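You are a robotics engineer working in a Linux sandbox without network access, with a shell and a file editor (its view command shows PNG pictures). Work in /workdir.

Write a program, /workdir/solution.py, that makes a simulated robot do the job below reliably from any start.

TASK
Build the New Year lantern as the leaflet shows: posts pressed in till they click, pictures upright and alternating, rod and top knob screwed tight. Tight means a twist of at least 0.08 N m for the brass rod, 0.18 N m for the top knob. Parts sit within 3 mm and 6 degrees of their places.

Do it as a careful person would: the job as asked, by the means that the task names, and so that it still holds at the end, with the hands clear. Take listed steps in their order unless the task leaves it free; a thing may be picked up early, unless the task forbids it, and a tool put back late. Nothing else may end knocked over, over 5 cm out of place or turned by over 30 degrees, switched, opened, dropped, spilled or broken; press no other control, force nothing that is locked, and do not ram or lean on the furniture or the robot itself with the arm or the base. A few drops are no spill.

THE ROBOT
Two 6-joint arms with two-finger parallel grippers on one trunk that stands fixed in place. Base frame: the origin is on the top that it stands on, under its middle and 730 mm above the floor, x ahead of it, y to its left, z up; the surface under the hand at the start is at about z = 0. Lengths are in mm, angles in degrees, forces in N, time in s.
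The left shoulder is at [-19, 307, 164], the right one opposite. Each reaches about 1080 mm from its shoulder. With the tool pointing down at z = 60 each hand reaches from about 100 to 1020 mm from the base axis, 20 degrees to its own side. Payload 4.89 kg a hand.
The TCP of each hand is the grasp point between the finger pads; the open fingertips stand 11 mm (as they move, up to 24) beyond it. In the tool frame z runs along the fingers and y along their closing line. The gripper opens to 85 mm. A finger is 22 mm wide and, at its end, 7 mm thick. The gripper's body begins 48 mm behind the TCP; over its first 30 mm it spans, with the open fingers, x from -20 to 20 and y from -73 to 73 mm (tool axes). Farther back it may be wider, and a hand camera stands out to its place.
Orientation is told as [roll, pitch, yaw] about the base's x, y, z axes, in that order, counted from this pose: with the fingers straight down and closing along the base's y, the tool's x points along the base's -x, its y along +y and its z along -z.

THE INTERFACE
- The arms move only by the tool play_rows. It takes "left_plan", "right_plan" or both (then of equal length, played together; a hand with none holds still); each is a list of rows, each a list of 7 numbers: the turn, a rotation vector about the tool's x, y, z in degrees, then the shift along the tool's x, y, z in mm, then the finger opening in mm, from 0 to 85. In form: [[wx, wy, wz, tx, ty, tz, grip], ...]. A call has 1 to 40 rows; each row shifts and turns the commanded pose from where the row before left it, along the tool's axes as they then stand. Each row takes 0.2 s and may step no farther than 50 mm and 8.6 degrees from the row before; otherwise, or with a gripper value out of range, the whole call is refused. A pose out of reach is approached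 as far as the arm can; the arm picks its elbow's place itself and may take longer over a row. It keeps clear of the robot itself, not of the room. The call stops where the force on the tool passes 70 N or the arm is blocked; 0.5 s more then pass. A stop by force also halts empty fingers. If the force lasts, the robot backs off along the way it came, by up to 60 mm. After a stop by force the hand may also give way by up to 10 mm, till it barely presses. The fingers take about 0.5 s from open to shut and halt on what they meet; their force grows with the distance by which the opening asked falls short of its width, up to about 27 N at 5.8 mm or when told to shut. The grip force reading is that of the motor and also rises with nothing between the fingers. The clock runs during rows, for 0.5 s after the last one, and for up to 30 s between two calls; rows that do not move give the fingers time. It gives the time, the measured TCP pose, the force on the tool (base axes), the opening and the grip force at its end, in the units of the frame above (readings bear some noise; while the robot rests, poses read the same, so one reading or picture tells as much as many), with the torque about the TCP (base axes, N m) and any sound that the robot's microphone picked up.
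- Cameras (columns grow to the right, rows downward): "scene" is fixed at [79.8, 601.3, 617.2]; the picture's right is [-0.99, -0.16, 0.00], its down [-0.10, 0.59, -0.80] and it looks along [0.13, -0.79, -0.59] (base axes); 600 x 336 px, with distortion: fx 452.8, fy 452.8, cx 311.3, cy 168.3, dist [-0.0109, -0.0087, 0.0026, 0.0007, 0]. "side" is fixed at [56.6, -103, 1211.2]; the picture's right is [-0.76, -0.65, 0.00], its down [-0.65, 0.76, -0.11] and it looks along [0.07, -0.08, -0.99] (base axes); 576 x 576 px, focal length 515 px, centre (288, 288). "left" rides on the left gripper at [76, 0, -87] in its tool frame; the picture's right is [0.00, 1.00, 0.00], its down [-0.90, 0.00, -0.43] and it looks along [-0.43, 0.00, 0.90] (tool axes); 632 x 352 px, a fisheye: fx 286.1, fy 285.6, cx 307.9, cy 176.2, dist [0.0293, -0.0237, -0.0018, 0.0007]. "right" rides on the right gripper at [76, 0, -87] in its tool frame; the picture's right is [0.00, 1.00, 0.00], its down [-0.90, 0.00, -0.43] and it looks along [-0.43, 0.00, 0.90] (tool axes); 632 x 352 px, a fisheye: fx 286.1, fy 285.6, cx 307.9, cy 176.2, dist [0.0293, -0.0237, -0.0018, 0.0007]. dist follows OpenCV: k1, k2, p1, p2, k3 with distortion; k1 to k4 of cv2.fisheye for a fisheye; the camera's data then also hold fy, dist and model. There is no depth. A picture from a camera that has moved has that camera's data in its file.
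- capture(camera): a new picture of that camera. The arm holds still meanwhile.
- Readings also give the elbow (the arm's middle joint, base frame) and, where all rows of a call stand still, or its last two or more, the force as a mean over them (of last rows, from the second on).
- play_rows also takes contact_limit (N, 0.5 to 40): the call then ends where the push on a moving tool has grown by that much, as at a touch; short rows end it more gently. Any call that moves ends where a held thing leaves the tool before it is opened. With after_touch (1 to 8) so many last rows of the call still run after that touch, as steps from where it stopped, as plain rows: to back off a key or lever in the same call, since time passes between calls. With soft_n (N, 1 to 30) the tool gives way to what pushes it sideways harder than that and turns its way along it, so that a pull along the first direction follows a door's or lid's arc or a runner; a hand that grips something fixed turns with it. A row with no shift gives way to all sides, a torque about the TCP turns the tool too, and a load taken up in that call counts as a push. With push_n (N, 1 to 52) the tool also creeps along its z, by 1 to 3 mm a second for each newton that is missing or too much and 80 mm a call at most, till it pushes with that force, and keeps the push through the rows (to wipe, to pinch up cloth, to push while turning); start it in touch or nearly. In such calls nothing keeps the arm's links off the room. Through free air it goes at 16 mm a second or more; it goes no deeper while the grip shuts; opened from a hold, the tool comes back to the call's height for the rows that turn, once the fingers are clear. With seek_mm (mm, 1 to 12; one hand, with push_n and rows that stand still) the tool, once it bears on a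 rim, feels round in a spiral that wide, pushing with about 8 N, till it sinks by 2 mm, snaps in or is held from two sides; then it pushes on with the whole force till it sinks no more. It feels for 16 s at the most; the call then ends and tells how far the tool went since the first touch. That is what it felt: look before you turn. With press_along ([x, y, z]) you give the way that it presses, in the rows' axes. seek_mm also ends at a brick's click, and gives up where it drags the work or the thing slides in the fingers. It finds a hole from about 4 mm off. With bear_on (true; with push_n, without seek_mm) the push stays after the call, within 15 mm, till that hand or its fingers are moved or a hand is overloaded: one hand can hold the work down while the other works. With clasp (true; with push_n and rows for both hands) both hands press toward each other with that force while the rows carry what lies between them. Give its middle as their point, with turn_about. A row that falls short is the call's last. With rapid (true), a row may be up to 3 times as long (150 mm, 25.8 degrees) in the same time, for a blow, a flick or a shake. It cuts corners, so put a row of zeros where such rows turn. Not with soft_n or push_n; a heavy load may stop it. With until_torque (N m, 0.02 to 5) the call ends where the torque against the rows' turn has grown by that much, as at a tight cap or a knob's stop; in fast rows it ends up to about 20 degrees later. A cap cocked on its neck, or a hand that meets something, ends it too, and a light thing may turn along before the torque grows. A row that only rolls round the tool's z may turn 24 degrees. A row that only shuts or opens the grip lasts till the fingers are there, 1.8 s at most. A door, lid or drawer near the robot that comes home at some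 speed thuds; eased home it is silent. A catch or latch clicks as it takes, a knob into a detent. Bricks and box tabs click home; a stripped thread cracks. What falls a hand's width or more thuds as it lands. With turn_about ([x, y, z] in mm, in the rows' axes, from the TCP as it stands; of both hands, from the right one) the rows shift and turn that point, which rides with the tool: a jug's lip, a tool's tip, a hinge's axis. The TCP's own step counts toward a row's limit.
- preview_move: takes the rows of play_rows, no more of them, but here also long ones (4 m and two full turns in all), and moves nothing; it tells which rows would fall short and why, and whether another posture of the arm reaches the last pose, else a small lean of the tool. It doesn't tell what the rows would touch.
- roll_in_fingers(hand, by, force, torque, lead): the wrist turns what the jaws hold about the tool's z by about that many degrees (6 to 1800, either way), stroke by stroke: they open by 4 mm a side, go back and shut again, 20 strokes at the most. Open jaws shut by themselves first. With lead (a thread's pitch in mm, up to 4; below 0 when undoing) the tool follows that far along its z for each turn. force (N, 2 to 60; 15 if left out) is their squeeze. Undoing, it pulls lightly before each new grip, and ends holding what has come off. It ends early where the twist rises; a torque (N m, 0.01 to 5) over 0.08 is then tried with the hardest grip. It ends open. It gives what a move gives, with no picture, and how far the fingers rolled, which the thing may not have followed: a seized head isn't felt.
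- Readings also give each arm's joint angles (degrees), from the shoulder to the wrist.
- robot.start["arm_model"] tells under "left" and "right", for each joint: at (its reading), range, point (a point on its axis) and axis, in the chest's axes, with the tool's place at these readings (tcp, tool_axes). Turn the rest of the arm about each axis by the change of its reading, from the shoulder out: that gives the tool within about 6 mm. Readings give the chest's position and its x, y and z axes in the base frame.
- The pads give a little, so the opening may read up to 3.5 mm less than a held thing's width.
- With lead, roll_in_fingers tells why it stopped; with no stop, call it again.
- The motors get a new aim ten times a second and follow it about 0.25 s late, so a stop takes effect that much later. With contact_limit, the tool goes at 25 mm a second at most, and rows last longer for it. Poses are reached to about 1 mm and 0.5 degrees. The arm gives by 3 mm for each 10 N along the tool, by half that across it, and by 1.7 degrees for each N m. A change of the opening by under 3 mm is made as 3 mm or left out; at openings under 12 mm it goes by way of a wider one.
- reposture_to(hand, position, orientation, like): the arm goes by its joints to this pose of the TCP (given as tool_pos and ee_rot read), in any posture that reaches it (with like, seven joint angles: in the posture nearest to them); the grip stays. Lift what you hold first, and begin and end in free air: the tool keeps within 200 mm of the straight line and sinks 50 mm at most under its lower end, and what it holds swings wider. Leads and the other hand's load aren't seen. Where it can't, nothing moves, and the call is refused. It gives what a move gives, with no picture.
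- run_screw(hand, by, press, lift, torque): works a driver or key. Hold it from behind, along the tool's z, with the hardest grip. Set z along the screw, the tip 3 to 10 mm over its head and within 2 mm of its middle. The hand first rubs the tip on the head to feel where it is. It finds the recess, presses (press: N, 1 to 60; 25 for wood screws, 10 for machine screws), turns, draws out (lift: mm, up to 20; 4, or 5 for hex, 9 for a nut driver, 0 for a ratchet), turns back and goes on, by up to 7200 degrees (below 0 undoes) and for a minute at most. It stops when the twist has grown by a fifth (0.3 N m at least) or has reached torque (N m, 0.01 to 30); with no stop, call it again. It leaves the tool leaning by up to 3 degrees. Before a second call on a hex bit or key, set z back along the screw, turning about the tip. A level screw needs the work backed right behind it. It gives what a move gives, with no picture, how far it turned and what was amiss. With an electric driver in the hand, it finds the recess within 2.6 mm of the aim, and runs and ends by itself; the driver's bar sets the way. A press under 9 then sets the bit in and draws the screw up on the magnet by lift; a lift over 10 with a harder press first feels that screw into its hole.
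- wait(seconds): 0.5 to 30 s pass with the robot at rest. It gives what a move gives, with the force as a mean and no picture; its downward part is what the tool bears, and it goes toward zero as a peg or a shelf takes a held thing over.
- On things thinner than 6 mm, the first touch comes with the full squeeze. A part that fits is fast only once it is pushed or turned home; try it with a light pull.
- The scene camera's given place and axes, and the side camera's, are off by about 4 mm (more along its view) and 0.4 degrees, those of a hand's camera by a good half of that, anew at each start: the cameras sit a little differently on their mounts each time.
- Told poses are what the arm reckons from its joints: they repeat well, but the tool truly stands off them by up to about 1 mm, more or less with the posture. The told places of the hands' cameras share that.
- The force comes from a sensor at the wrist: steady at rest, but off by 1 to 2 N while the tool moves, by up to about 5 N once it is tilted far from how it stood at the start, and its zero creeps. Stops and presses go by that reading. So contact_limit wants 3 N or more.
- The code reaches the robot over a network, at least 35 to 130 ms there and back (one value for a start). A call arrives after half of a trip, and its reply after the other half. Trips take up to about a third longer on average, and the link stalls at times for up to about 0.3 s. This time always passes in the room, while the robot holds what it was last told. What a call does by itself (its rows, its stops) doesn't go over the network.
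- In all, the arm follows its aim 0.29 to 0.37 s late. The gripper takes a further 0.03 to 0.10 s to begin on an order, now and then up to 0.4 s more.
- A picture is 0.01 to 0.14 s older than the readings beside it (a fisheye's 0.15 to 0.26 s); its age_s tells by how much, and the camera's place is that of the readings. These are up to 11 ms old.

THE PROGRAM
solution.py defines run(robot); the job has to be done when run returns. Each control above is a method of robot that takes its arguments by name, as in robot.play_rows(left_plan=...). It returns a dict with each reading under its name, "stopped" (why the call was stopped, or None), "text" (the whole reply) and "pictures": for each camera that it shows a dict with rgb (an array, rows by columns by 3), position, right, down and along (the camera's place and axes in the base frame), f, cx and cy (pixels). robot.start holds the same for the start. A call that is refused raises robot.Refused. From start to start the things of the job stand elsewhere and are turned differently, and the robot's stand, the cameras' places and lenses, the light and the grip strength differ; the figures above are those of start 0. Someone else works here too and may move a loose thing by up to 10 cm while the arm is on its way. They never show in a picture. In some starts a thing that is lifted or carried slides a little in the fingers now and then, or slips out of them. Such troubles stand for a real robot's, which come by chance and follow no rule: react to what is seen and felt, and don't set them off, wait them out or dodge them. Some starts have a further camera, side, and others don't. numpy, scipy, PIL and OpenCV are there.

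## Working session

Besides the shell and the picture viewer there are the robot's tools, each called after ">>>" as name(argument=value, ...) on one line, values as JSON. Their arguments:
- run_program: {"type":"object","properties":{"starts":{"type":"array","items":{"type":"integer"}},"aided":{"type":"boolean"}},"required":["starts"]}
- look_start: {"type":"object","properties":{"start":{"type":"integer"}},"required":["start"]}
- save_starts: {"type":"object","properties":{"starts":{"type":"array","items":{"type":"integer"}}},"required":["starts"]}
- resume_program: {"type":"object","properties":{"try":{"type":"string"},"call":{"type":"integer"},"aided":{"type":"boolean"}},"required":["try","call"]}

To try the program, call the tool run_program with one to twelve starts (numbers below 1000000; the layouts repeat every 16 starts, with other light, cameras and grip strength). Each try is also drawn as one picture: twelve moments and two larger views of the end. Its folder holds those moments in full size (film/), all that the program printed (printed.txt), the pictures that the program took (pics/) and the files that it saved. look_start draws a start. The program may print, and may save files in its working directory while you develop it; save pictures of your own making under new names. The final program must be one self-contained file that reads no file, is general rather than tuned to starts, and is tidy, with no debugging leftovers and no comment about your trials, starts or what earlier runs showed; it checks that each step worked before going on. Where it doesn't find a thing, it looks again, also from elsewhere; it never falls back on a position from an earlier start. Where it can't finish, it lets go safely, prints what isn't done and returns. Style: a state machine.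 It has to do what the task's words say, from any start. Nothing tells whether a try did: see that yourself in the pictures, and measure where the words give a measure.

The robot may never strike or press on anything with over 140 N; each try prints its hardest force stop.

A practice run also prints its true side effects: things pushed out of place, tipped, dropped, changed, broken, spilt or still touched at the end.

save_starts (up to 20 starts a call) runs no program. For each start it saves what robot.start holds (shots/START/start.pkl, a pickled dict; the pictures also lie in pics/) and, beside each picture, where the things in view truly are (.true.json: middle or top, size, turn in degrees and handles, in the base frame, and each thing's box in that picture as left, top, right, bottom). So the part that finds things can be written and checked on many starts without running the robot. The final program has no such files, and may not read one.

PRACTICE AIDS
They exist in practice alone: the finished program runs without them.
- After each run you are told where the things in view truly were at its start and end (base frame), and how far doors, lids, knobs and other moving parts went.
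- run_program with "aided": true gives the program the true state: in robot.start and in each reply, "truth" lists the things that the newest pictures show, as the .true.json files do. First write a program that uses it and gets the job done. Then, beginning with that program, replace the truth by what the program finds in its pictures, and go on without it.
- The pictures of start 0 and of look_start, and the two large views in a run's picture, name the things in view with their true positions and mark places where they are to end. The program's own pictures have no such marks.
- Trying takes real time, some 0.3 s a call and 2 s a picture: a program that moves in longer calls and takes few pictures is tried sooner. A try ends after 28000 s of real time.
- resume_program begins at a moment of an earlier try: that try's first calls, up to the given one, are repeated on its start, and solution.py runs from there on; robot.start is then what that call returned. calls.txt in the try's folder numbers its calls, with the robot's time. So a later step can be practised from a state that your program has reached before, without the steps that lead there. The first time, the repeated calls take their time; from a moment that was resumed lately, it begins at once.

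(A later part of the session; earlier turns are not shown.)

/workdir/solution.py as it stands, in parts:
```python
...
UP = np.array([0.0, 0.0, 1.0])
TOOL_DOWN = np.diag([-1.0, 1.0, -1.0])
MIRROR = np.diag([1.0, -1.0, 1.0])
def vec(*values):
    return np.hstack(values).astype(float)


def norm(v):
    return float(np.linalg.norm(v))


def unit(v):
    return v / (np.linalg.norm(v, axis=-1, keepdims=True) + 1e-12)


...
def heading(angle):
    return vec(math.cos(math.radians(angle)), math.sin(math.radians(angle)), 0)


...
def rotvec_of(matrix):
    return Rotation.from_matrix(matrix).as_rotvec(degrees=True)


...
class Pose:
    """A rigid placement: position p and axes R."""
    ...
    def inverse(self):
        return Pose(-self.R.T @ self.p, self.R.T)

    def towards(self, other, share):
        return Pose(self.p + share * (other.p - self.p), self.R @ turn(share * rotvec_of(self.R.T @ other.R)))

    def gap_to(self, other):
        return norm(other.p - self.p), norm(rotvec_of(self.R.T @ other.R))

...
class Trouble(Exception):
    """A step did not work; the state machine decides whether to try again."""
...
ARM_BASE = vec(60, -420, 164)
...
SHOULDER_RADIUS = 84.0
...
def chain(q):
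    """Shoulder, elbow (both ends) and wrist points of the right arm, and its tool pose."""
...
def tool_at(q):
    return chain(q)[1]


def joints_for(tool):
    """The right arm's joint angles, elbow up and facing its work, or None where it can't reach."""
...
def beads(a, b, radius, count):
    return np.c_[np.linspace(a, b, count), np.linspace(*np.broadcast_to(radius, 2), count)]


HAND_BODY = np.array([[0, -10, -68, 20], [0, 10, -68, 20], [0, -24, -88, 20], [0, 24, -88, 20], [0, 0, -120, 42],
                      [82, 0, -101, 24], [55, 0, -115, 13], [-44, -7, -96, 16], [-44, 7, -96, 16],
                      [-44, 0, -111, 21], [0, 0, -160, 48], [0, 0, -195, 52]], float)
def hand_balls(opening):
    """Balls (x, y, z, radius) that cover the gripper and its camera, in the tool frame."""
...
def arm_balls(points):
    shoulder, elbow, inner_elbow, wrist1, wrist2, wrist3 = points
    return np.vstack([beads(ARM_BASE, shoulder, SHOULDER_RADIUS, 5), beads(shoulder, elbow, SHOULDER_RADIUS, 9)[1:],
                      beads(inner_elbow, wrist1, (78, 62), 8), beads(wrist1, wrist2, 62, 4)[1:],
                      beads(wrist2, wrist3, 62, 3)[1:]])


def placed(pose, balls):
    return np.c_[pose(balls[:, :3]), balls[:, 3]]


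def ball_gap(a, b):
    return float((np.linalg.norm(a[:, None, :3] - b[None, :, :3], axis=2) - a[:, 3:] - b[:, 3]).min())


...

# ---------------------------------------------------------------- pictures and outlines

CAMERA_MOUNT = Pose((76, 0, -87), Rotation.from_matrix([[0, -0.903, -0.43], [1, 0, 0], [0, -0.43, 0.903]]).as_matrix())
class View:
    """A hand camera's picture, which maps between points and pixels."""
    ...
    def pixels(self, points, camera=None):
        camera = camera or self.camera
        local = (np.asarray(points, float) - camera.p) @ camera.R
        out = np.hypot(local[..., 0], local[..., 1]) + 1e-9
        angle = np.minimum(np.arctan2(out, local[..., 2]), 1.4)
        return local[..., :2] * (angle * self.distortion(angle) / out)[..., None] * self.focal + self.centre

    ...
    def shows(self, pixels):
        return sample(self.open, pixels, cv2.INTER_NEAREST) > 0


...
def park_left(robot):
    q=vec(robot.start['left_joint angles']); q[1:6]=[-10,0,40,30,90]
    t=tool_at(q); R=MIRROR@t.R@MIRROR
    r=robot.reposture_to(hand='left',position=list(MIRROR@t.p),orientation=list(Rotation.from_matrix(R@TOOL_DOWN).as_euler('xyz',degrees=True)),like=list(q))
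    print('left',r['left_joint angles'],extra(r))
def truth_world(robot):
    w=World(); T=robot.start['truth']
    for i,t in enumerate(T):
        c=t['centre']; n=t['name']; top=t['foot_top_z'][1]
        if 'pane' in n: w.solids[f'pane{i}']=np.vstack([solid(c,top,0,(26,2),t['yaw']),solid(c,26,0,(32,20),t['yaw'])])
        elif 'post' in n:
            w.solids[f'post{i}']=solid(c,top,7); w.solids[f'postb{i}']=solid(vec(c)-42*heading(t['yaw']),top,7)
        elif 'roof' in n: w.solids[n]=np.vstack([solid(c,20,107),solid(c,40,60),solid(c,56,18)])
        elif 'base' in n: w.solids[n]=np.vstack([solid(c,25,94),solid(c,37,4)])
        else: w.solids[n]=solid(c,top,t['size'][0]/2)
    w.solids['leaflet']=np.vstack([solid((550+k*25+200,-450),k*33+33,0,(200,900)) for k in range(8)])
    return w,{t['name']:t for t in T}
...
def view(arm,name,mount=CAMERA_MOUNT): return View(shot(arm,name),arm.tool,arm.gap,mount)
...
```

```bash
cd /workdir; cp -r src src_old; cat > src/b_world.py <<'E'


# ---------------------------------------------------------------- what is in the way

def solid(xy, top, radius=0.0, half=(0.0, 0.0), yaw=0.0, bottom=-50.0):
    """An upright solid whose footprint is a box with rounded corners."""
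    return np.array([[xy[0], xy[1], *heading(yaw)[:2], half[0], half[1], radius, bottom, top]], float)


def solid_gaps(balls, solids):
    """Distance from each ball to each solid."""
    dx, dy = balls[:, :1] - solids[:, 0], balls[:, 1:2] - solids[:, 1]
    u = np.abs(dx * solids[:, 2] + dy * solids[:, 3]) - solids[:, 4]
    v = np.abs(dy * solids[:, 2] - dx * solids[:, 3]) - solids[:, 5]
    side = np.hypot(np.maximum(u, 0), np.maximum(v, 0)) + np.minimum(np.maximum(u, v), 0) - solids[:, 6]
    height = np.maximum(solids[:, 7] - balls[:, 2:3], balls[:, 2:3] - solids[:, 8])
    outside = np.hypot(np.maximum(side, 0), np.maximum(height, 0))
    return outside + np.minimum(np.maximum(side, height), 0) - balls[:, 3:]


MAST = np.vstack([beads((0, 0, 30), (0, 0, 60), 62, 2), beads((-80, 0, 90), (50, 0, 90), 45, 4),
                  beads((0, 0, 100), (-190, 0, 1100), 45, 22)])
PEDESTAL = beads(ARM_BASE - 150 * UP, ARM_BASE, SHOULDER_RADIUS, 4)
WRIST_GUARD = np.array([[0, 0, -242, 77], [0, 0, -190, 75], [0, 0, -140, 57], [82, 0, -101, 28]], float)
NO_BALLS = np.zeros((0, 4))
WALL = solid((1260, 0), 2000, half=(500, 3000))
UNSEEN_TABLE = solid((400, -400), 280, half=(600, 1200))


class World:
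    """The job's things, whatever else stands on the table, and the robot's parts that keep still."""

    def __init__(self):
        self.things = []
        self.clutter = UNSEEN_TABLE
        self.fixed = MAST

    def solids(self, ignore=()):
        known = [thing.solids() for thing in self.things if thing.pose and thing not in ignore]
        return np.vstack([WALL, self.clutter] + known)

    def room(self, opening, load=NO_BALLS, ignore=()):
        """A function of the joint angles that gives three gaps: the hand's, the arm's, and the robot's to itself."""
        hand, solids = hand_balls(opening), self.solids(ignore)
        body = hand[:len(HAND_BODY)]
        guard = np.vstack([WRIST_GUARD, body[:-2], hand[len(HAND_BODY)::3], load])
        carried = np.vstack([hand, load])

        def gaps(q):
            if q is None:
                return np.full(3, -math.inf)
            points, tool = chain(q)
            arm, front, low = arm_balls(points), placed(tool, guard), placed(tool, body)
            near = solids[solid_gaps(vec(tool((0, 0, -60)), 290)[None], solids)[0] < 0]
            return vec(solid_gaps(placed(tool, carried), near).min(initial=60), solid_gaps(arm, solids).min(),
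                       min(ball_gap(np.vstack([arm, front]), self.fixed) + 5,
                           ball_gap(front, np.vstack([PEDESTAL, arm[:13]])) + 2,
                           (arm[:, 2] - arm[:, 3]).min(), (low[:, 2] - low[:, 3]).min()))

        return gaps


# ---------------------------------------------------------------- moving the arms

ROW_MM, ROW_DEG = 45.0, 8.0
TRAVEL_ROOM = vec(22, 12, 4)


def eased(count):
    """Shares from 0 to 1 whose first and last steps are shorter than those in between."""
    steps = np.minimum(1.0, np.minimum(np.arange(count) + 1, count - np.arange(count)) / 3)
    return np.cumsum(steps) / steps.sum()


def joint_steps(a, b, mm, degrees):
    """How many even steps keep the tool's steps from joints a to b within these sizes."""
    poses = [tool_at(a + (b - a) * s) for s in np.linspace(0, 1, 9)]
    gaps = np.array([p.gap_to(n) for p, n in zip(poses, poses[1:])]).max(0) * 8
    return max(1, math.ceil(max(gaps[0] / mm, gaps[1] / degrees)))


def read_tool(reply, hand):
    axes = Rotation.from_euler("xyz", reply[hand + "_ee_rot"], degrees=True).as_matrix()
    return Pose(reply[hand + "_tool_pos"], axes @ TOOL_DOWN)


def mirrored(pose):
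    return Pose(MIRROR @ pose.p, MIRROR @ pose.R @ MIRROR)


def left_arm_balls(q):
    points, tool = chain(q)
    return np.vstack([PEDESTAL, arm_balls(points), placed(tool, hand_balls(85)[::2])]) * (1, -1, 1, 1)


class Arm:
    """Drives the right arm along paths that are checked against the world."""

    def __init__(self, robot, world):
        self.robot, self.world = robot, world
        self.reply = robot.start
        self.aim = self.tool
        self.opening = self.gap
        self.load = NO_BALLS
        self.snapped = False

    @property
    def tool(self):
        return read_tool(self.reply, "right")

    @property
    def joints(self):
        return vec(self.reply["right_joint angles"])

    @property
    def gap(self):
        return float(self.reply["right_finger_gap"])

    @property
    def force(self):
        return vec(self.reply["right_contact_force"])

    def room(self, ignore=()):
        return self.world.room(max(self.opening, self.gap), self.load, ignore)

    def reposture(self, hand, q):
        """Moves either arm by its joints, through free air."""
        tool = mirrored(tool_at(q)) if hand == "left" else tool_at(q)
        angles = Rotation.from_matrix(tool.R @ TOOL_DOWN).as_euler("xyz", degrees=True)
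        self.reply = self.robot.reposture_to(hand=hand, position=tool.p.tolist(), orientation=angles.tolist(),
                                             like=q.tolist())
        self.aim = self.tool if hand == "right" else self.aim

    def rows_through(self, poses):
        rows, last = [], self.aim
        for pose in poses:
            step = last.inverse() @ pose
            rows.append([*map(float, rotvec_of(step.R)), *map(float, step.p), float(self.opening)])
            last = pose
        return rows

    def play(self, poses, **options):
        """Plays rows through these poses; tells whether the tool got to the last one."""
        for first in range(0, len(poses), 40):
            part = poses[first:first + 40]
            self.reply = self.robot.play_rows(right_plan=self.rows_through(part), **options)
            self.snapped |= "heard: snap" in self.reply["text"]
            off, twisted = self.tool.gap_to(part[-1])
            arrived = not self.reply["stopped"] and off < 2.5 and twisted < 1.5
            self.aim = part[-1].towards(self.tool, 0.3) if arrived and "push_n" not in options else self.tool
            if not arrived:
                return False
        return True

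    def line(self, goal, mm=ROW_MM, degrees=ROW_DEG, **options):
        off, twisted = self.aim.gap_to(goal)
        count = max(1, math.ceil(max(off / mm, twisted / degrees)))
        return self.play([self.aim.towards(goal, s) for s in eased(count + 2 * (count > 1))], **options)

    def shift(self, by, mm=ROW_MM, **options):
        return self.line(self.aim + by, mm, **options)

    def settle(self, goal, within=0.35):
        """Goes to a near pose, and again till the reading agrees with it sideways."""
        self.line(goal, 20)
        for attempt in range(4):
            if norm((self.tool.p - goal.p)[:2]) < within * (1 + attempt / 4):
                return
            self.play([goal + 1.5 * UP, goal])

    def set_fingers(self, opening):
        self.opening = float(np.clip(opening, 0, 85))
        self.play([self.aim] * 2)

    def route(self, goal, room, start=None):
        """Joint waypoints to the goal that leave room, or None."""
        start = self.joints if start is None else start
        need = np.minimum(TRAVEL_ROOM, np.minimum(room(start), room(goal)) - 1)
        raised = lambda q, by: joints_for(tool_at(q) + by * UP) if by else q
        tall = lambda q: vec(q[0], -5, 0, 80, 75, 90, q[6])
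        level = tool_at(goal).p[2] - tool_at(start).p[2]
        options = [[]] + [[raised(start, by + max(level, 0)), raised(goal, by + max(-level, 0))]
                          for by in (0, 40, 90, 150, 220, 300)]
        options += [[raised(start, by), tall(start), tall(goal), raised(goal, by)] for by in (150, 60, 0)]
        for via in options:
            if any(q is None for q in via):
                continue
            legs = [(a, b) for a, b in zip([start] + via, via + [goal]) if np.abs(a - b).max() > 0.02]
            if all(np.all(room(a + (b - a) * s) >= need) for a, b in legs
                   for s in np.linspace(0, 1, joint_steps(a, b, 18, 4) + 1)[1:]):
                return [b for _, b in legs]
        return None

    def follow(self, waypoints):
        poses = []
        for a, b in zip([self.joints] + waypoints, waypoints):
            count = joint_steps(a, b, ROW_MM - 4, ROW_DEG - 0.6)
            poses += [tool_at(a + (b - a) * s) for s in eased(count + 2 * (count > 1))]
        return self.play(poses)

    def travel(self, goal, ignore=()):
        q = joints_for(goal)
        waypoints = None if q is None else self.route(q, self.room(ignore))
        if waypoints is None:
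            raise Trouble("no clear way for the arm")
        if not self.follow(waypoints):
            raise Trouble("the arm did not get through")
E
cat > src/f_survey.py <<'E'


# ---------------------------------------------------------------- looking over the table

TABLE_SPOTS = np.array([(x, y, 20) for x in range(-60, 700, 40) for y in range(-1100, 320, 40)], float)


def sight(view, camera, spots, blockers):
    """How well a hand camera at this pose would see each spot, from 0 to 1."""
    rays, centres = spots - camera.p, blockers[:, :3] - camera.p
    away = np.linalg.norm(rays, axis=1)
    along = unit(rays) @ centres.T
    passing = np.sum(centres ** 2, 1) - along ** 2
    hidden = np.any((passing < blockers[:, 3] ** 2) & (along > 0) & (along < away[:, None]), 1)
    return view.shows(view.pixels(spots, camera)) * ~hidden * np.minimum(1, -rays[:, 2] / away * (520 / away) ** 2)


def vantages(swings, count=900):
    """Joint angles that hold the hand high over the table."""
    draw = np.random.default_rng(0).uniform
    for _ in range(count):
        lift, bend = draw(-25, 40), draw(25, 115)
        q = vec(swings[int(draw(0, len(swings)))], lift, 0, bend, lift + bend + draw(-55, 45), draw(45, 135),
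                draw(-160, 160))
        points, tool = chain(q)
        if 380 < tool.p[2] < 680 and (points[5] - ARM_BASE) @ heading(q[0]) > 130:
            yield q
E
cat > ex/s1.py <<'E'
import pickle
SH=[]
class Fake:
    def __init__(s,sol): s.s=sol; s.pose=True
    def solids(s): return s.s
def run(robot):
    world=World(); arm=Arm(robot,world)
    def snap(hand,tag):
        r=robot.capture(camera=hand); p=dict(r['pictures'][hand]); t=read_tool(arm.reply,hand)
        p.update(tool=(t.p,t.R),hand=hand,tag=tag,q=arm.joints,ql=vec(arm.reply['left_joint angles']),truth=r['truth']); SH.append(p)
    proto=View(robot.start['pictures']['right'],arm.tool)
    ql=vec(robot.start['left_joint angles'])
    if arm.joints[1]<-60:
        q=arm.joints
        arm.reposture('right',vec(q[0],-55,0,25,-30,90,q[6]))
        arm.reposture('right',vec(q[0],-30,0,15,-15,90,q[6]))
        arm.reposture('right',vec(q[0],0,0,20,20,90,q[6]))
        arm.reposture('right',vec(40,0,0,20,20,90,40))
    else:
        arm.shift(max(0,400-arm.tool.p[2])*UP)
    for q in (vec(ql[0],0,0,70,70,90,ql[6]),vec(ql[0],0,0,70,60,100,10),vec(ql[0],-10,0,50,15,95,10)):
        arm.reposture('left',q); snap('left','L')
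    arm.reposture('left',vec(ql[0],-20,0,40,20,90,10))
    world.fixed=np.vstack([MAST,left_arm_balls(vec(arm.reply['left_joint angles']))])
    seen=np.zeros(len(TABLE_SPOTS))
    w=1+2*(np.linalg.norm(TABLE_SPOTS-ARM_BASE,axis=1)<380)
    def survey(swings,n,tag):
        room=arm.room()
        C=[q for q in vantages(swings) if np.all(room(q)>(22,-1e9 if tag=='A' else 10,8))]
        S=np.array([sight(proto,tool_at(q)@CAMERA_MOUNT,TABLE_SPOTS,np.vstack([world.fixed,PEDESTAL,arm_balls(chain(q)[0])[:-5]])) for q in C])
        live=np.ones(len(C),bool); k=0
        while k<n and live.any():
            gain=(w*np.exp(-seen)*(1-np.exp(-S))).sum(1)*live/(1+np.abs(np.array(C)-arm.joints).max(1)/900); i=gain.argmax(); live[i]=False
            way=arm.route(C[i],room)
            if way is None: continue
            if not arm.follow(way): print('stuck',C[i].round(),arm.joints,arm.reply['stopped']); continue
            snap('right',tag); seen[:]+=S[i]; k+=1
    q1=arm.joints[0]; survey([q1],5,'A'); print('q1',q1,arm.joints[0])
    T=robot.start['truth']; sol=[]
    for t in T+[x for p in SH for x in p['truth']]:
        c=t['centre']
        if 'pane' in t['name']: sol.append(solid(c,t['foot_top_z'][1],0,(26 if t['centre'][2]>50 else 63,2),t['yaw']))
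        elif 'post' in t['name']: sol+= [solid(c,127,7),solid(vec(c)-42*heading(t['yaw']),127,7)]
        elif 'rod' in t['name']: sol.append(solid(c,180,7))
    world.things=[Fake(np.unique(np.vstack(sol),axis=0))]; world.clutter=solid((700,-400),260,half=(150,900))
    survey(np.arange(-110,61,10.),5,'B')
    pickle.dump(SH,open('survey.pkl','wb'))
E
cat > mk3.sh <<'E'
#!/bin/bash
cat src/[a-z]_*.py $@ > solution.py
E
chmod +x mk3.sh; ./mk3.sh ex/s1.py
```

```text
(no output)
```

>>> run_program(starts=[0,4], aided=true)

```text
start 0: the program crashed; ended at 16 s after 12 calls; force stops 0; side effects: none; picture: runs/023_start0/film.png
truly, at the start (base frame, mm): lantern base middle [122.0, -184.0, 19.0], turned -47.0 degrees; light ring middle [448.0, -590.0, 10.0], turned -169.0 degrees; shade tube middle [398.0, 117.0, 35.0], turned -174.0 degrees; lantern crown middle [388.0, -148.0, 5.0], turned -35.0 degrees; blossom pane middle [166.0, 166.0, 69.0], turned 34.0 degrees; blossom pane middle [186.0, 136.0, 69.0], turned 34.0 degrees; blossom pane middle [207.0, 106.0, 69.0], turned 34.0 degrees; bamboo pane middle [227.0, 77.0, 69.0], turned 34.0 degrees; bamboo pane middle [248.0, 47.0, 69.0], turned 34.0 degrees; bamboo pane middle [268.0, 17.0, 69.0], turned 34.0 degrees; lantern roof middle [417.0, -399.0, 28.0], turned -89.0 degrees; jade ring middle [210.0, -594.0, 5.0], turned -27.0 degrees; brass rod middle [247.0, -509.0, 92.0], turned 172.0 degrees; lantern post middle [242.0, -385.0, 69.0], turned 172.0 degrees; lantern post middle [237.0, -425.0, 69.0], turned 172.0 degrees; lantern post middle [231.0, -464.0, 69.0], turned 172.0 degrees
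truly, at the end (base frame, mm): lantern base middle [122.0, -184.0, 19.0], turned -47.0 degrees; light ring middle [448.0, -590.0, 10.0], turned -169.0 degrees; shade tube middle [398.0, 117.0, 35.0], turned -174.0 degrees; lantern crown middle [388.0, -148.0, 5.0], turned -35.0 degrees; blossom pane middle [166.0, 166.0, 69.0], turned 34.0 degrees; blossom pane middle [186.0, 136.0, 69.0], turned 34.0 degrees; blossom pane middle [207.0, 106.0, 69.0], turned 34.0 degrees; bamboo pane middle [227.0, 77.0, 69.0], turned 34.0 degrees; bamboo pane middle [248.0, 47.0, 69.0], turned 34.0 degrees; bamboo pane middle [268.0, 17.0, 69.0], turned 34.0 degrees; lantern roof middle [417.0, -399.0, 28.0], turned -89.0 degrees; jade ring middle [210.0, -594.0, 5.0], turned -27.0 degrees; brass rod middle [247.0, -509.0, 92.0], turned 172.0 degrees; lantern post middle [242.0, -385.0, 69.0], turned 172.0 degrees; lantern post middle [237.0, -425.0, 69.0], turned 172.0 degrees; lantern post middle [231.0, -464.0, 69.0], turned 172.0 degrees
Traceback (most recent call last):
  File "solution.py", line 701, in run
    q1=arm.joints[0]; survey([q1],5,'A'); print('q1',q1,arm.joints[0])
                      ~~~~~~^^^^^^^^^^^^
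  File "solution.py", line 699, in survey
    if not arm.follow(way): print('stuck',C[i].round(),arm.joints,arm.reply['stopped']); continue
           ~~~~~~~~~~^^^^^
  File "solution.py", line 400, in follow
    return self.play(poses)
           ~~~~~~~~~^^^^^^^
  File "solution.py", line 347, in play
    self.reply = self.robot.play_rows(right_plan=self.rows_through(part), **options)
                 ~~~~~~~~~~~~~~~~~~~~^^^^^^^^^^^^^^^^^^^^^^^^^^^^^^^^^^^^^^^^^^^^^^^
Refused: 85.1 is not a number from 0 to 85

start 4: the program crashed; ended at 0 s after 1 calls; force stops 0; side effects: none; picture: runs/023_start4/film.png
truly, at the start (base frame, mm): lantern base middle [254.0, -370.0, 19.0], turned 79.0 degrees; light ring middle [229.0, -815.0, 10.0], turned -167.0 degrees; shade tube middle [67.0, -286.0, 35.0], turned 54.0 degrees; lantern crown middle [374.0, -108.0, 5.0], turned 176.0 degrees; blossom pane middle [218.0, -34.0, 69.0], turned 1.0 degrees; blossom pane middle [219.0, -70.0, 69.0], turned 1.0 degrees; blossom pane middle [219.0, -106.0, 69.0], turned 1.0 degrees; bamboo pane middle [220.0, -142.0, 69.0], turned 1.0 degrees; bamboo pane middle [221.0, -178.0, 69.0], turned 1.0 degrees; bamboo pane middle [221.0, -214.0, 69.0], turned 1.0 degrees; lantern roof middle [420.0, -605.0, 28.0], turned -90.0 degrees; jade ring middle [353.0, -762.0, 5.0], turned 73.0 degrees; brass rod middle [256.0, -644.0, 92.0], turned -178.0 degrees; lantern post middle [230.0, -523.0, 69.0], turned -178.0 degrees; lantern post middle [231.0, -563.0, 69.0], turned -178.0 degrees; lantern post middle [232.0, -603.0, 69.0], turned -178.0 degrees
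truly, at the end (base frame, mm): lantern base middle [254.0, -370.0, 19.0], turned 79.0 degrees; light ring middle [229.0, -815.0, 10.0], turned -167.0 degrees; shade tube middle [67.0, -286.0, 35.0], turned 54.0 degrees; lantern crown middle [374.0, -108.0, 5.0], turned 176.0 degrees; blossom pane middle [218.0, -34.0, 69.0], turned 1.0 degrees; blossom pane middle [219.0, -70.0, 69.0], turned 1.0 degrees; blossom pane middle [219.0, -106.0, 69.0], turned 1.0 degrees; bamboo pane middle [220.0, -142.0, 69.0], turned 1.0 degrees; bamboo pane middle [221.0, -178.0, 69.0], turned 1.0 degrees; bamboo pane middle [221.0, -214.0, 69.0], turned 1.0 degrees; lantern roof middle [420.0, -605.0, 28.0], turned -90.0 degrees; jade ring middle [353.0, -762.0, 5.0], turned 73.0 degrees; brass rod middle [256.0, -644.0, 92.0], turned -178.0 degrees; lantern post middle [230.0, -523.0, 69.0], turned -178.0 degrees; lantern post middle [231.0, -563.0, 69.0], turned -178.0 degrees; lantern post middle [232.0, -603.0, 69.0], turned -178.0 degrees
Traceback (most recent call last):
  File "solution.py", line 683, in run
    arm.shift(max(0,400-arm.tool.p[2])*UP)
    ~~~~~~~~~^^^^^^^^^^^^^^^^^^^^^^^^^^^^^
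  File "solution.py", line 362, in shift
    return self.line(self.aim + by, mm, **options)
           ~~~~~~~~~^^^^^^^^^^^^^^^^^^^^^^^^^^^^^^
  File "solution.py", line 359, in line
    return self.play([self.aim.towards(goal, s) for s in eased(count + 2 * (count > 1))], **options)
           ~~~~~~~~~^^^^^^^^^^^^^^^^^^^^^^^^^^^^^^^^^^^^^^^^^^^^^^^^^^^^^^^^^^^^^^^^^^^^^^^^^^^^^^^^
  File "solution.py", line 347, in play
    self.reply = self.robot.play_rows(right_plan=self.rows_through(part), **options)
                 ~~~~~~~~~~~~~~~~~~~~^^^^^^^^^^^^^^^^^^^^^^^^^^^^^^^^^^^^^^^^^^^^^^^
Refused: 85.2 is not a number from 0 to 85
```

```bash
cd /workdir; ls; ls src ex tmp runs | head -120; cat mk3.sh pr.sh
```

```text
ex
lib0.py
mk.sh
mk2.sh
mk3.sh
pics
pr.sh
runs
shots
solution.py
src
src_old
start0
tmp
ex:
common.py
e1.py
e2.py
e3.py
e4.py
e5.py
e6.py
e7.py
m1.py
m2.py
m3.py
m4.py
m5.py
m6.py
m7.py
m8.py
s1.py

runs:
002_start2
004_start11
005_start2
006_start11
006_start12
006_start6
007_start2
008_start2
009_start2
010_start2
011_start2
012_start2
013_start2
014_start2
015_start2
016_start2
017_start2
018_start2
019_start2
020_start2
021_start2
021_start3
022_start18
022_start2
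022_start34
022_start50
023_start0
023_start4

src:
a_core.py
b_world.py
c_view.py
f_survey.py

tmp:
a.png
b.png
cal.py
cal2.py
cal3.py
dev.py
lay.py
m8.pkl
m_left.png
m_right.png
m_scene.png
m_side.png
mont.py
o.png
reach.py
selfc.pkl
selfc.py
selfc2.py
sum.py
t.py
v.py
#!/bin/bash
cat src/[a-z]_*.py $@ > solution.py
#!/bin/bash
d=$(ls -d runs/* | tail -1); [ -n "$1" ] && d=$(ls -d runs/$1* | tail -1)
sed -E "s/stopped in row ([0-9]*) .right hand.: the force on the tool changed by as much as was asked; the commanded pose now lies on the row.s line, as far along as the tool got/LIM\\1/g" $d/printed.txt | cut -c1-${2:-260}; echo $d; tail -1 $d/calls.txt
```

```bash
cd /workdir; cat src/a_core.py src/b_world.py
```

```text
"""Builds the New Year lantern with the right arm, guided by its hand camera.

Lengths are in mm, angles in degrees, forces in N; places are in the robot's base frame.
"""
import itertools
import math

import cv2
import numpy as np
from scipy import ndimage, optimize
from scipy.spatial.transform import Rotation

# ---------------------------------------------------------------- small geometry

UP = np.array([0.0, 0.0, 1.0])
TOOL_DOWN = np.diag([-1.0, 1.0, -1.0])
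MIRROR = np.diag([1.0, -1.0, 1.0])


def vec(*values):
    return np.hstack(values).astype(float)


def norm(v):
    return float(np.linalg.norm(v))


def unit(v):
    return v / (np.linalg.norm(v, axis=-1, keepdims=True) + 1e-12)


def wrap(angle, period=360.0):
    return (angle + period / 2) % period - period / 2


def heading(angle):
    return vec(math.cos(math.radians(angle)), math.sin(math.radians(angle)), 0)


def bearing(v):
    return math.degrees(math.atan2(v[1], v[0]))


def turn(rotvec):
    return Rotation.from_rotvec(rotvec, degrees=True).as_matrix()


def rotvec_of(matrix):
    return Rotation.from_matrix(matrix).as_rotvec(degrees=True)


def yawed(angle):
    return turn(UP * angle)


def tool_axes(yaw, lean=0.0):
    """Tool axes: the camera sits on the side opposite to yaw; a positive lean lowers it, a negative one raises it."""
    return yawed(yaw) @ turn([0, -lean, 0]) @ TOOL_DOWN


class Pose:
    """A rigid placement: position p and axes R."""

    def __init__(self, p=(0, 0, 0), R=np.eye(3)):
        self.p, self.R = np.array(p, float), np.array(R, float)

    def __matmul__(self, other):
        return Pose(self.p + self.R @ other.p, self.R @ other.R)

    def __call__(self, points):
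        return np.asarray(points, float) @ self.R.T + self.p

    def __add__(self, shift):
        return Pose(self.p + shift, self.R)

    def __sub__(self, shift):
        return Pose(self.p - shift, self.R)

    def inverse(self):
        return Pose(-self.R.T @ self.p, self.R.T)

    def towards(self, other, share):
        return Pose(self.p + share * (other.p - self.p), self.R @ turn(share * rotvec_of(self.R.T @ other.R)))

    def gap_to(self, other):
        return norm(other.p - self.p), norm(rotvec_of(self.R.T @ other.R))

    @property
    def yaw(self):
        return bearing(self.R[:, 0])

    @property
    def tilt(self):
        return math.degrees(math.acos(np.clip(self.R[2, 2], -1, 1)))


def flat(xy, yaw=0.0, z=0.0):
    return Pose(vec(xy[:2], z), yawed(yaw))


class Trouble(Exception):
    """A step did not work; the state machine decides whether to try again."""


# ---------------------------------------------------------------- the arm's shape

ARM_BASE = vec(60, -420, 164)
SHOULDER_OUT, FOREARM_IN, WRIST_OUT = 138.0, 131.0, 127.0
UPPER_ARM, FOREARM, WRIST_LINK, HAND = 425.0, 392.0, 100.0, 242.0
SIDE_OFFSET = SHOULDER_OUT - FOREARM_IN + WRIST_OUT
JOINT_LOW = vec(-165, -90, 0, 8, -60, 28, -171)
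JOINT_HIGH = vec(165, 100, 0, 156, 265, 143, 171)
SHOULDER_RADIUS = 84.0
SHOULDER_SWEEP = SHOULDER_OUT + SHOULDER_RADIUS


def chain(q):
    """Shoulder, elbow (both ends) and wrist points of the right arm, and its tool pose."""
    swing, lift, _, bend, nod, sway, roll = np.radians(q)
    ahead = vec(math.cos(swing), math.sin(swing), 0)
    left = vec(-ahead[1], ahead[0], 0)
    along = lambda angle: math.sin(angle) * ahead + math.cos(angle) * UP
    shoulder = ARM_BASE + SHOULDER_OUT * left
    elbow = shoulder + UPPER_ARM * along(lift)
    inner_elbow = elbow - FOREARM_IN * left
    wrist1 = inner_elbow + FOREARM * along(lift + bend)
    wrist2 = wrist1 + WRIST_OUT * left
    link = along(lift + bend - nod + math.pi / 2)
    wrist3 = wrist2 + WRIST_LINK * link
    z = left * math.cos(sway) - along(lift + bend - nod) * math.sin(sway)
    x = -link * math.cos(roll) - np.cross(z, link) * math.sin(roll)
    tool = Pose(wrist3 + HAND * z, np.stack([x, np.cross(z, x), z], 1))
    return (shoulder, elbow, inner_elbow, wrist1, wrist2, wrist3), tool


def tool_at(q):
    return chain(q)[1]


def joints_for(tool):
    """The right arm's joint angles, elbow up and facing its work, or None where it can't reach."""
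    z = tool.R[:, 2]
    wrist = tool.p - HAND * z - ARM_BASE
    out = math.hypot(wrist[0], wrist[1])
    if out < SIDE_OFFSET + 15:
        return None
    swing = bearing(wrist) - math.degrees(math.asin(SIDE_OFFSET / out))
    ahead, left = heading(swing), heading(swing + 90)
    link = unit(np.cross(z, left))
    reach, rise = (wrist - WRIST_LINK * link) @ ahead, (wrist - WRIST_LINK * link)[2]
    cosine = (reach ** 2 + rise ** 2 - UPPER_ARM ** 2 - FOREARM ** 2) / (2 * UPPER_ARM * FOREARM)
    if abs(cosine) > 1:
        return None
    bend = math.acos(cosine)
    lift = math.atan2(reach, rise) - math.atan2(FOREARM * math.sin(bend), UPPER_ARM + FOREARM * cosine)
    nod = lift + bend - math.atan2(-link[2], link @ ahead)
    sway = math.acos(np.clip(z @ left, -1, 1))
    roll = math.atan2(tool.R[:, 0] @ np.cross(link, z), -tool.R[:, 0] @ link)
    q = vec(wrap(swing), np.degrees([lift, 0, bend, nod, sway, roll]))
    return q if np.all(q >= JOINT_LOW) and np.all(q <= JOINT_HIGH) else None


def fingertip(opening):
    """How far the fingertips stand beyond the TCP."""
    return 11 + 57 * (math.sqrt(1 - ((opening / 2 - 5) / 57) ** 2) - 0.753)


def beads(a, b, radius, count):
    return np.c_[np.linspace(a, b, count), np.linspace(*np.broadcast_to(radius, 2), count)]


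HAND_BODY = np.array([[0, -10, -68, 20], [0, 10, -68, 20], [0, -24, -88, 20], [0, 24, -88, 20], [0, 0, -120, 42],
                      [82, 0, -101, 24], [55, 0, -115, 13], [-44, -7, -96, 16], [-44, 7, -96, 16],
                      [-44, 0, -111, 21], [0, 0, -160, 48], [0, 0, -195, 52]], float)


def hand_balls(opening):
    """Balls (x, y, z, radius) that cover the gripper and its camera, in the tool frame."""
    tip, half = fingertip(opening), opening / 2
    parts = [HAND_BODY]
    for side, edge in itertools.product((-1, 1), (-1, 1)):
        crank = vec(6 * edge, side * (56 + opening / 7), -62 - opening * 0.29)
        parts.append(beads((5 * edge, side * (half + 6), tip - 6), (5 * edge, side * (half + 6), tip - 33), 6, 4))
        parts.append(beads((11 * edge, side * (half + 7), tip - 45), (11 * edge, side * 13, -80), 8, 4))
        parts.append(beads((6 * edge, side * (half + 24), tip - 47), crank, 9, 4))
    return np.vstack(parts)


def arm_balls(points):
    shoulder, elbow, inner_elbow, wrist1, wrist2, wrist3 = points
    return np.vstack([beads(ARM_BASE, shoulder, SHOULDER_RADIUS, 5), beads(shoulder, elbow, SHOULDER_RADIUS, 9)[1:],
                      beads(inner_elbow, wrist1, (78, 62), 8), beads(wrist1, wrist2, 62, 4)[1:],
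                      beads(wrist2, wrist3, 62, 3)[1:]])


def placed(pose, balls):
    return np.c_[pose(balls[:, :3]), balls[:, 3]]


def ball_gap(a, b):
    return float((np.linalg.norm(a[:, None, :3] - b[None, :, :3], axis=2) - a[:, 3:] - b[:, 3]).min())


# ---------------------------------------------------------------- what is in the way

def solid(xy, top, radius=0.0, half=(0.0, 0.0), yaw=0.0, bottom=-50.0):
    """An upright solid whose footprint is a box with rounded corners."""
    return np.array([[xy[0], xy[1], *heading(yaw)[:2], half[0], half[1], radius, bottom, top]], float)


def solid_gaps(balls, solids):
    """Distance from each ball to each solid."""
    dx, dy = balls[:, :1] - solids[:, 0], balls[:, 1:2] - solids[:, 1]
    u = np.abs(dx * solids[:, 2] + dy * solids[:, 3]) - solids[:, 4]
    v = np.abs(dy * solids[:, 2] - dx * solids[:, 3]) - solids[:, 5]
    side = np.hypot(np.maximum(u, 0), np.maximum(v, 0)) + np.minimum(np.maximum(u, v), 0) - solids[:, 6]
    height = np.maximum(solids[:, 7] - balls[:, 2:3], balls[:, 2:3] - solids[:, 8])
    outside = np.hypot(np.maximum(side, 0), np.maximum(height, 0))
    return outside + np.minimum(np.maximum(side, height), 0) - balls[:, 3:]


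MAST = np.vstack([beads((0, 0, 30), (0, 0, 60), 62, 2), beads((-80, 0, 90), (50, 0, 90), 45, 4),
                  beads((0, 0, 100), (-190, 0, 1100), 45, 22)])
PEDESTAL = beads(ARM_BASE - 150 * UP, ARM_BASE, SHOULDER_RADIUS, 4)
WRIST_GUARD = np.array([[0, 0, -242, 77], [0, 0, -190, 75], [0, 0, -140, 57], [82, 0, -101, 28]], float)
NO_BALLS = np.zeros((0, 4))
WALL = solid((1260, 0), 2000, half=(500, 3000))
UNSEEN_TABLE = solid((400, -400), 280, half=(600, 1200))


class World:
    """The job's things, whatever else stands on the table, and the robot's parts that keep still."""

    def __init__(self):
        self.things = []
        self.clutter = UNSEEN_TABLE
        self.fixed = MAST

    def solids(self, ignore=()):
        known = [thing.solids() for thing in self.things if thing.pose and thing not in ignore]
        return np.vstack([WALL, self.clutter] + known)

    def room(self, opening, load=NO_BALLS, ignore=()):
        """A function of the joint angles that gives three gaps: the hand's, the arm's, and the robot's to itself."""
        hand, solids = hand_balls(opening), self.solids(ignore)
        body = hand[:len(HAND_BODY)]
        guard = np.vstack([WRIST_GUARD, body[:-2], hand[len(HAND_BODY)::3], load])
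        carried = np.vstack([hand, load])

        def gaps(q):
            if q is None:
                return np.full(3, -math.inf)
            points, tool = chain(q)
            arm, front, low = arm_balls(points), placed(tool, guard), placed(tool, body)
            near = solids[solid_gaps(vec(tool((0, 0, -60)), 290)[None], solids)[0] < 0]
            return vec(solid_gaps(placed(tool, carried), near).min(initial=60), solid_gaps(arm, solids).min(),
                       min(ball_gap(np.vstack([arm, front]), self.fixed) + 5,
                           ball_gap(front, np.vstack([PEDESTAL, arm[:13]])) + 2,
                           (arm[:, 2] - arm[:, 3]).min(), (low[:, 2] - low[:, 3]).min()))

        return gaps


# ---------------------------------------------------------------- moving the arms

ROW_MM, ROW_DEG = 45.0, 8.0
TRAVEL_ROOM = vec(22, 12, 4)


def eased(count):
    """Shares from 0 to 1 whose first and last steps are shorter than those in between."""
    steps = np.minimum(1.0, np.minimum(np.arange(count) + 1, count - np.arange(count)) / 3)
    return np.cumsum(steps) / steps.sum()


def joint_steps(a, b, mm, degrees):
    """How many even steps keep the tool's steps from joints a to b within these sizes."""
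    poses = [tool_at(a + (b - a) * s) for s in np.linspace(0, 1, 9)]
    gaps = np.array([p.gap_to(n) for p, n in zip(poses, poses[1:])]).max(0) * 8
    return max(1, math.ceil(max(gaps[0] / mm, gaps[1] / degrees)))


def read_tool(reply, hand):
    axes = Rotation.from_euler("xyz", reply[hand + "_ee_rot"], degrees=True).as_matrix()
    return Pose(reply[hand + "_tool_pos"], axes @ TOOL_DOWN)


def mirrored(pose):
    return Pose(MIRROR @ pose.p, MIRROR @ pose.R @ MIRROR)


def left_arm_balls(q):
    points, tool = chain(q)
    return np.vstack([PEDESTAL, arm_balls(points), placed(tool, hand_balls(85)[::2])]) * (1, -1, 1, 1)


class Arm:
    """Drives the right arm along paths that are checked against the world."""

    def __init__(self, robot, world):
        self.robot, self.world = robot, world
        self.reply = robot.start
        self.aim = self.tool
        self.opening = self.gap
        self.load = NO_BALLS
        self.snapped = False

    @property
    def tool(self):
        return read_tool(self.reply, "right")

    @property
    def joints(self):
        return vec(self.reply["right_joint angles"])

    @property
    def gap(self):
        return float(self.reply["right_finger_gap"])

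    @property
    def force(self):
        return vec(self.reply["right_contact_force"])

    def room(self, ignore=()):
        return self.world.room(max(self.opening, self.gap), self.load, ignore)

    def reposture(self, hand, q):
        """Moves either arm by its joints, through free air."""
        tool = mirrored(tool_at(q)) if hand == "left" else tool_at(q)
        angles = Rotation.from_matrix(tool.R @ TOOL_DOWN).as_euler("xyz", degrees=True)
        self.reply = self.robot.reposture_to(hand=hand, position=tool.p.tolist(), orientation=angles.tolist(),
                                             like=q.tolist())
        self.aim = self.tool if hand == "right" else self.aim

    def rows_through(self, poses):
        rows, last = [], self.aim
        for pose in poses:
            step = last.inverse() @ pose
            rows.append([*map(float, rotvec_of(step.R)), *map(float, step.p), float(self.opening)])
            last = pose
        return rows

    def play(self, poses, **options):
        """Plays rows through these poses; tells whether the tool got to the last one."""
        for first in range(0, len(poses), 40):
            part = poses[first:first + 40]
            self.reply = self.robot.play_rows(right_plan=self.rows_through(part), **options)
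            self.snapped |= "heard: snap" in self.reply["text"]
            off, twisted = self.tool.gap_to(part[-1])
            arrived = not self.reply["stopped"] and off < 2.5 and twisted < 1.5
            self.aim = part[-1].towards(self.tool, 0.3) if arrived and "push_n" not in options else self.tool
            if not arrived:
                return False
        return True

    def line(self, goal, mm=ROW_MM, degrees=ROW_DEG, **options):
        off, twisted = self.aim.gap_to(goal)
        count = max(1, math.ceil(max(off / mm, twisted / degrees)))
        return self.play([self.aim.towards(goal, s) for s in eased(count + 2 * (count > 1))], **options)

    def shift(self, by, mm=ROW_MM, **options):
        return self.line(self.aim + by, mm, **options)

    def settle(self, goal, within=0.35):
        """Goes to a near pose, and again till the reading agrees with it sideways."""
        self.line(goal, 20)
        for attempt in range(4):
            if norm((self.tool.p - goal.p)[:2]) < within * (1 + attempt / 4):
                return
            self.play([goal + 1.5 * UP, goal])

    def set_fingers(self, opening):
        self.opening = float(np.clip(opening, 0, 85))
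        self.play([self.aim] * 2)

    def route(self, goal, room, start=None):
        """Joint waypoints to the goal that leave room, or None."""
        start = self.joints if start is None else start
        need = np.minimum(TRAVEL_ROOM, np.minimum(room(start), room(goal)) - 1)
        raised = lambda q, by: joints_for(tool_at(q) + by * UP) if by else q
        tall = lambda q: vec(q[0], -5, 0, 80, 75, 90, q[6])
        level = tool_at(goal).p[2] - tool_at(start).p[2]
        options = [[]] + [[raised(start, by + max(level, 0)), raised(goal, by + max(-level, 0))]
                          for by in (0, 40, 90, 150, 220, 300)]
        options += [[raised(start, by), tall(start), tall(goal), raised(goal, by)] for by in (150, 60, 0)]
        for via in options:
            if any(q is None for q in via):
                continue
            legs = [(a, b) for a, b in zip([start] + via, via + [goal]) if np.abs(a - b).max() > 0.02]
            if all(np.all(room(a + (b - a) * s) >= need) for a, b in legs
                   for s in np.linspace(0, 1, joint_steps(a, b, 18, 4) + 1)[1:]):
                return [b for _, b in legs]
        return None

    def follow(self, waypoints):
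        poses = []
        for a, b in zip([self.joints] + waypoints, waypoints):
            count = joint_steps(a, b, ROW_MM - 4, ROW_DEG - 0.6)
            poses += [tool_at(a + (b - a) * s) for s in eased(count + 2 * (count > 1))]
        return self.play(poses)

    def travel(self, goal, ignore=()):
        q = joints_for(goal)
        waypoints = None if q is None else self.route(q, self.room(ignore))
        if waypoints is None:
            raise Trouble("no clear way for the arm")
        if not self.follow(waypoints):
            raise Trouble("the arm did not get through")
```

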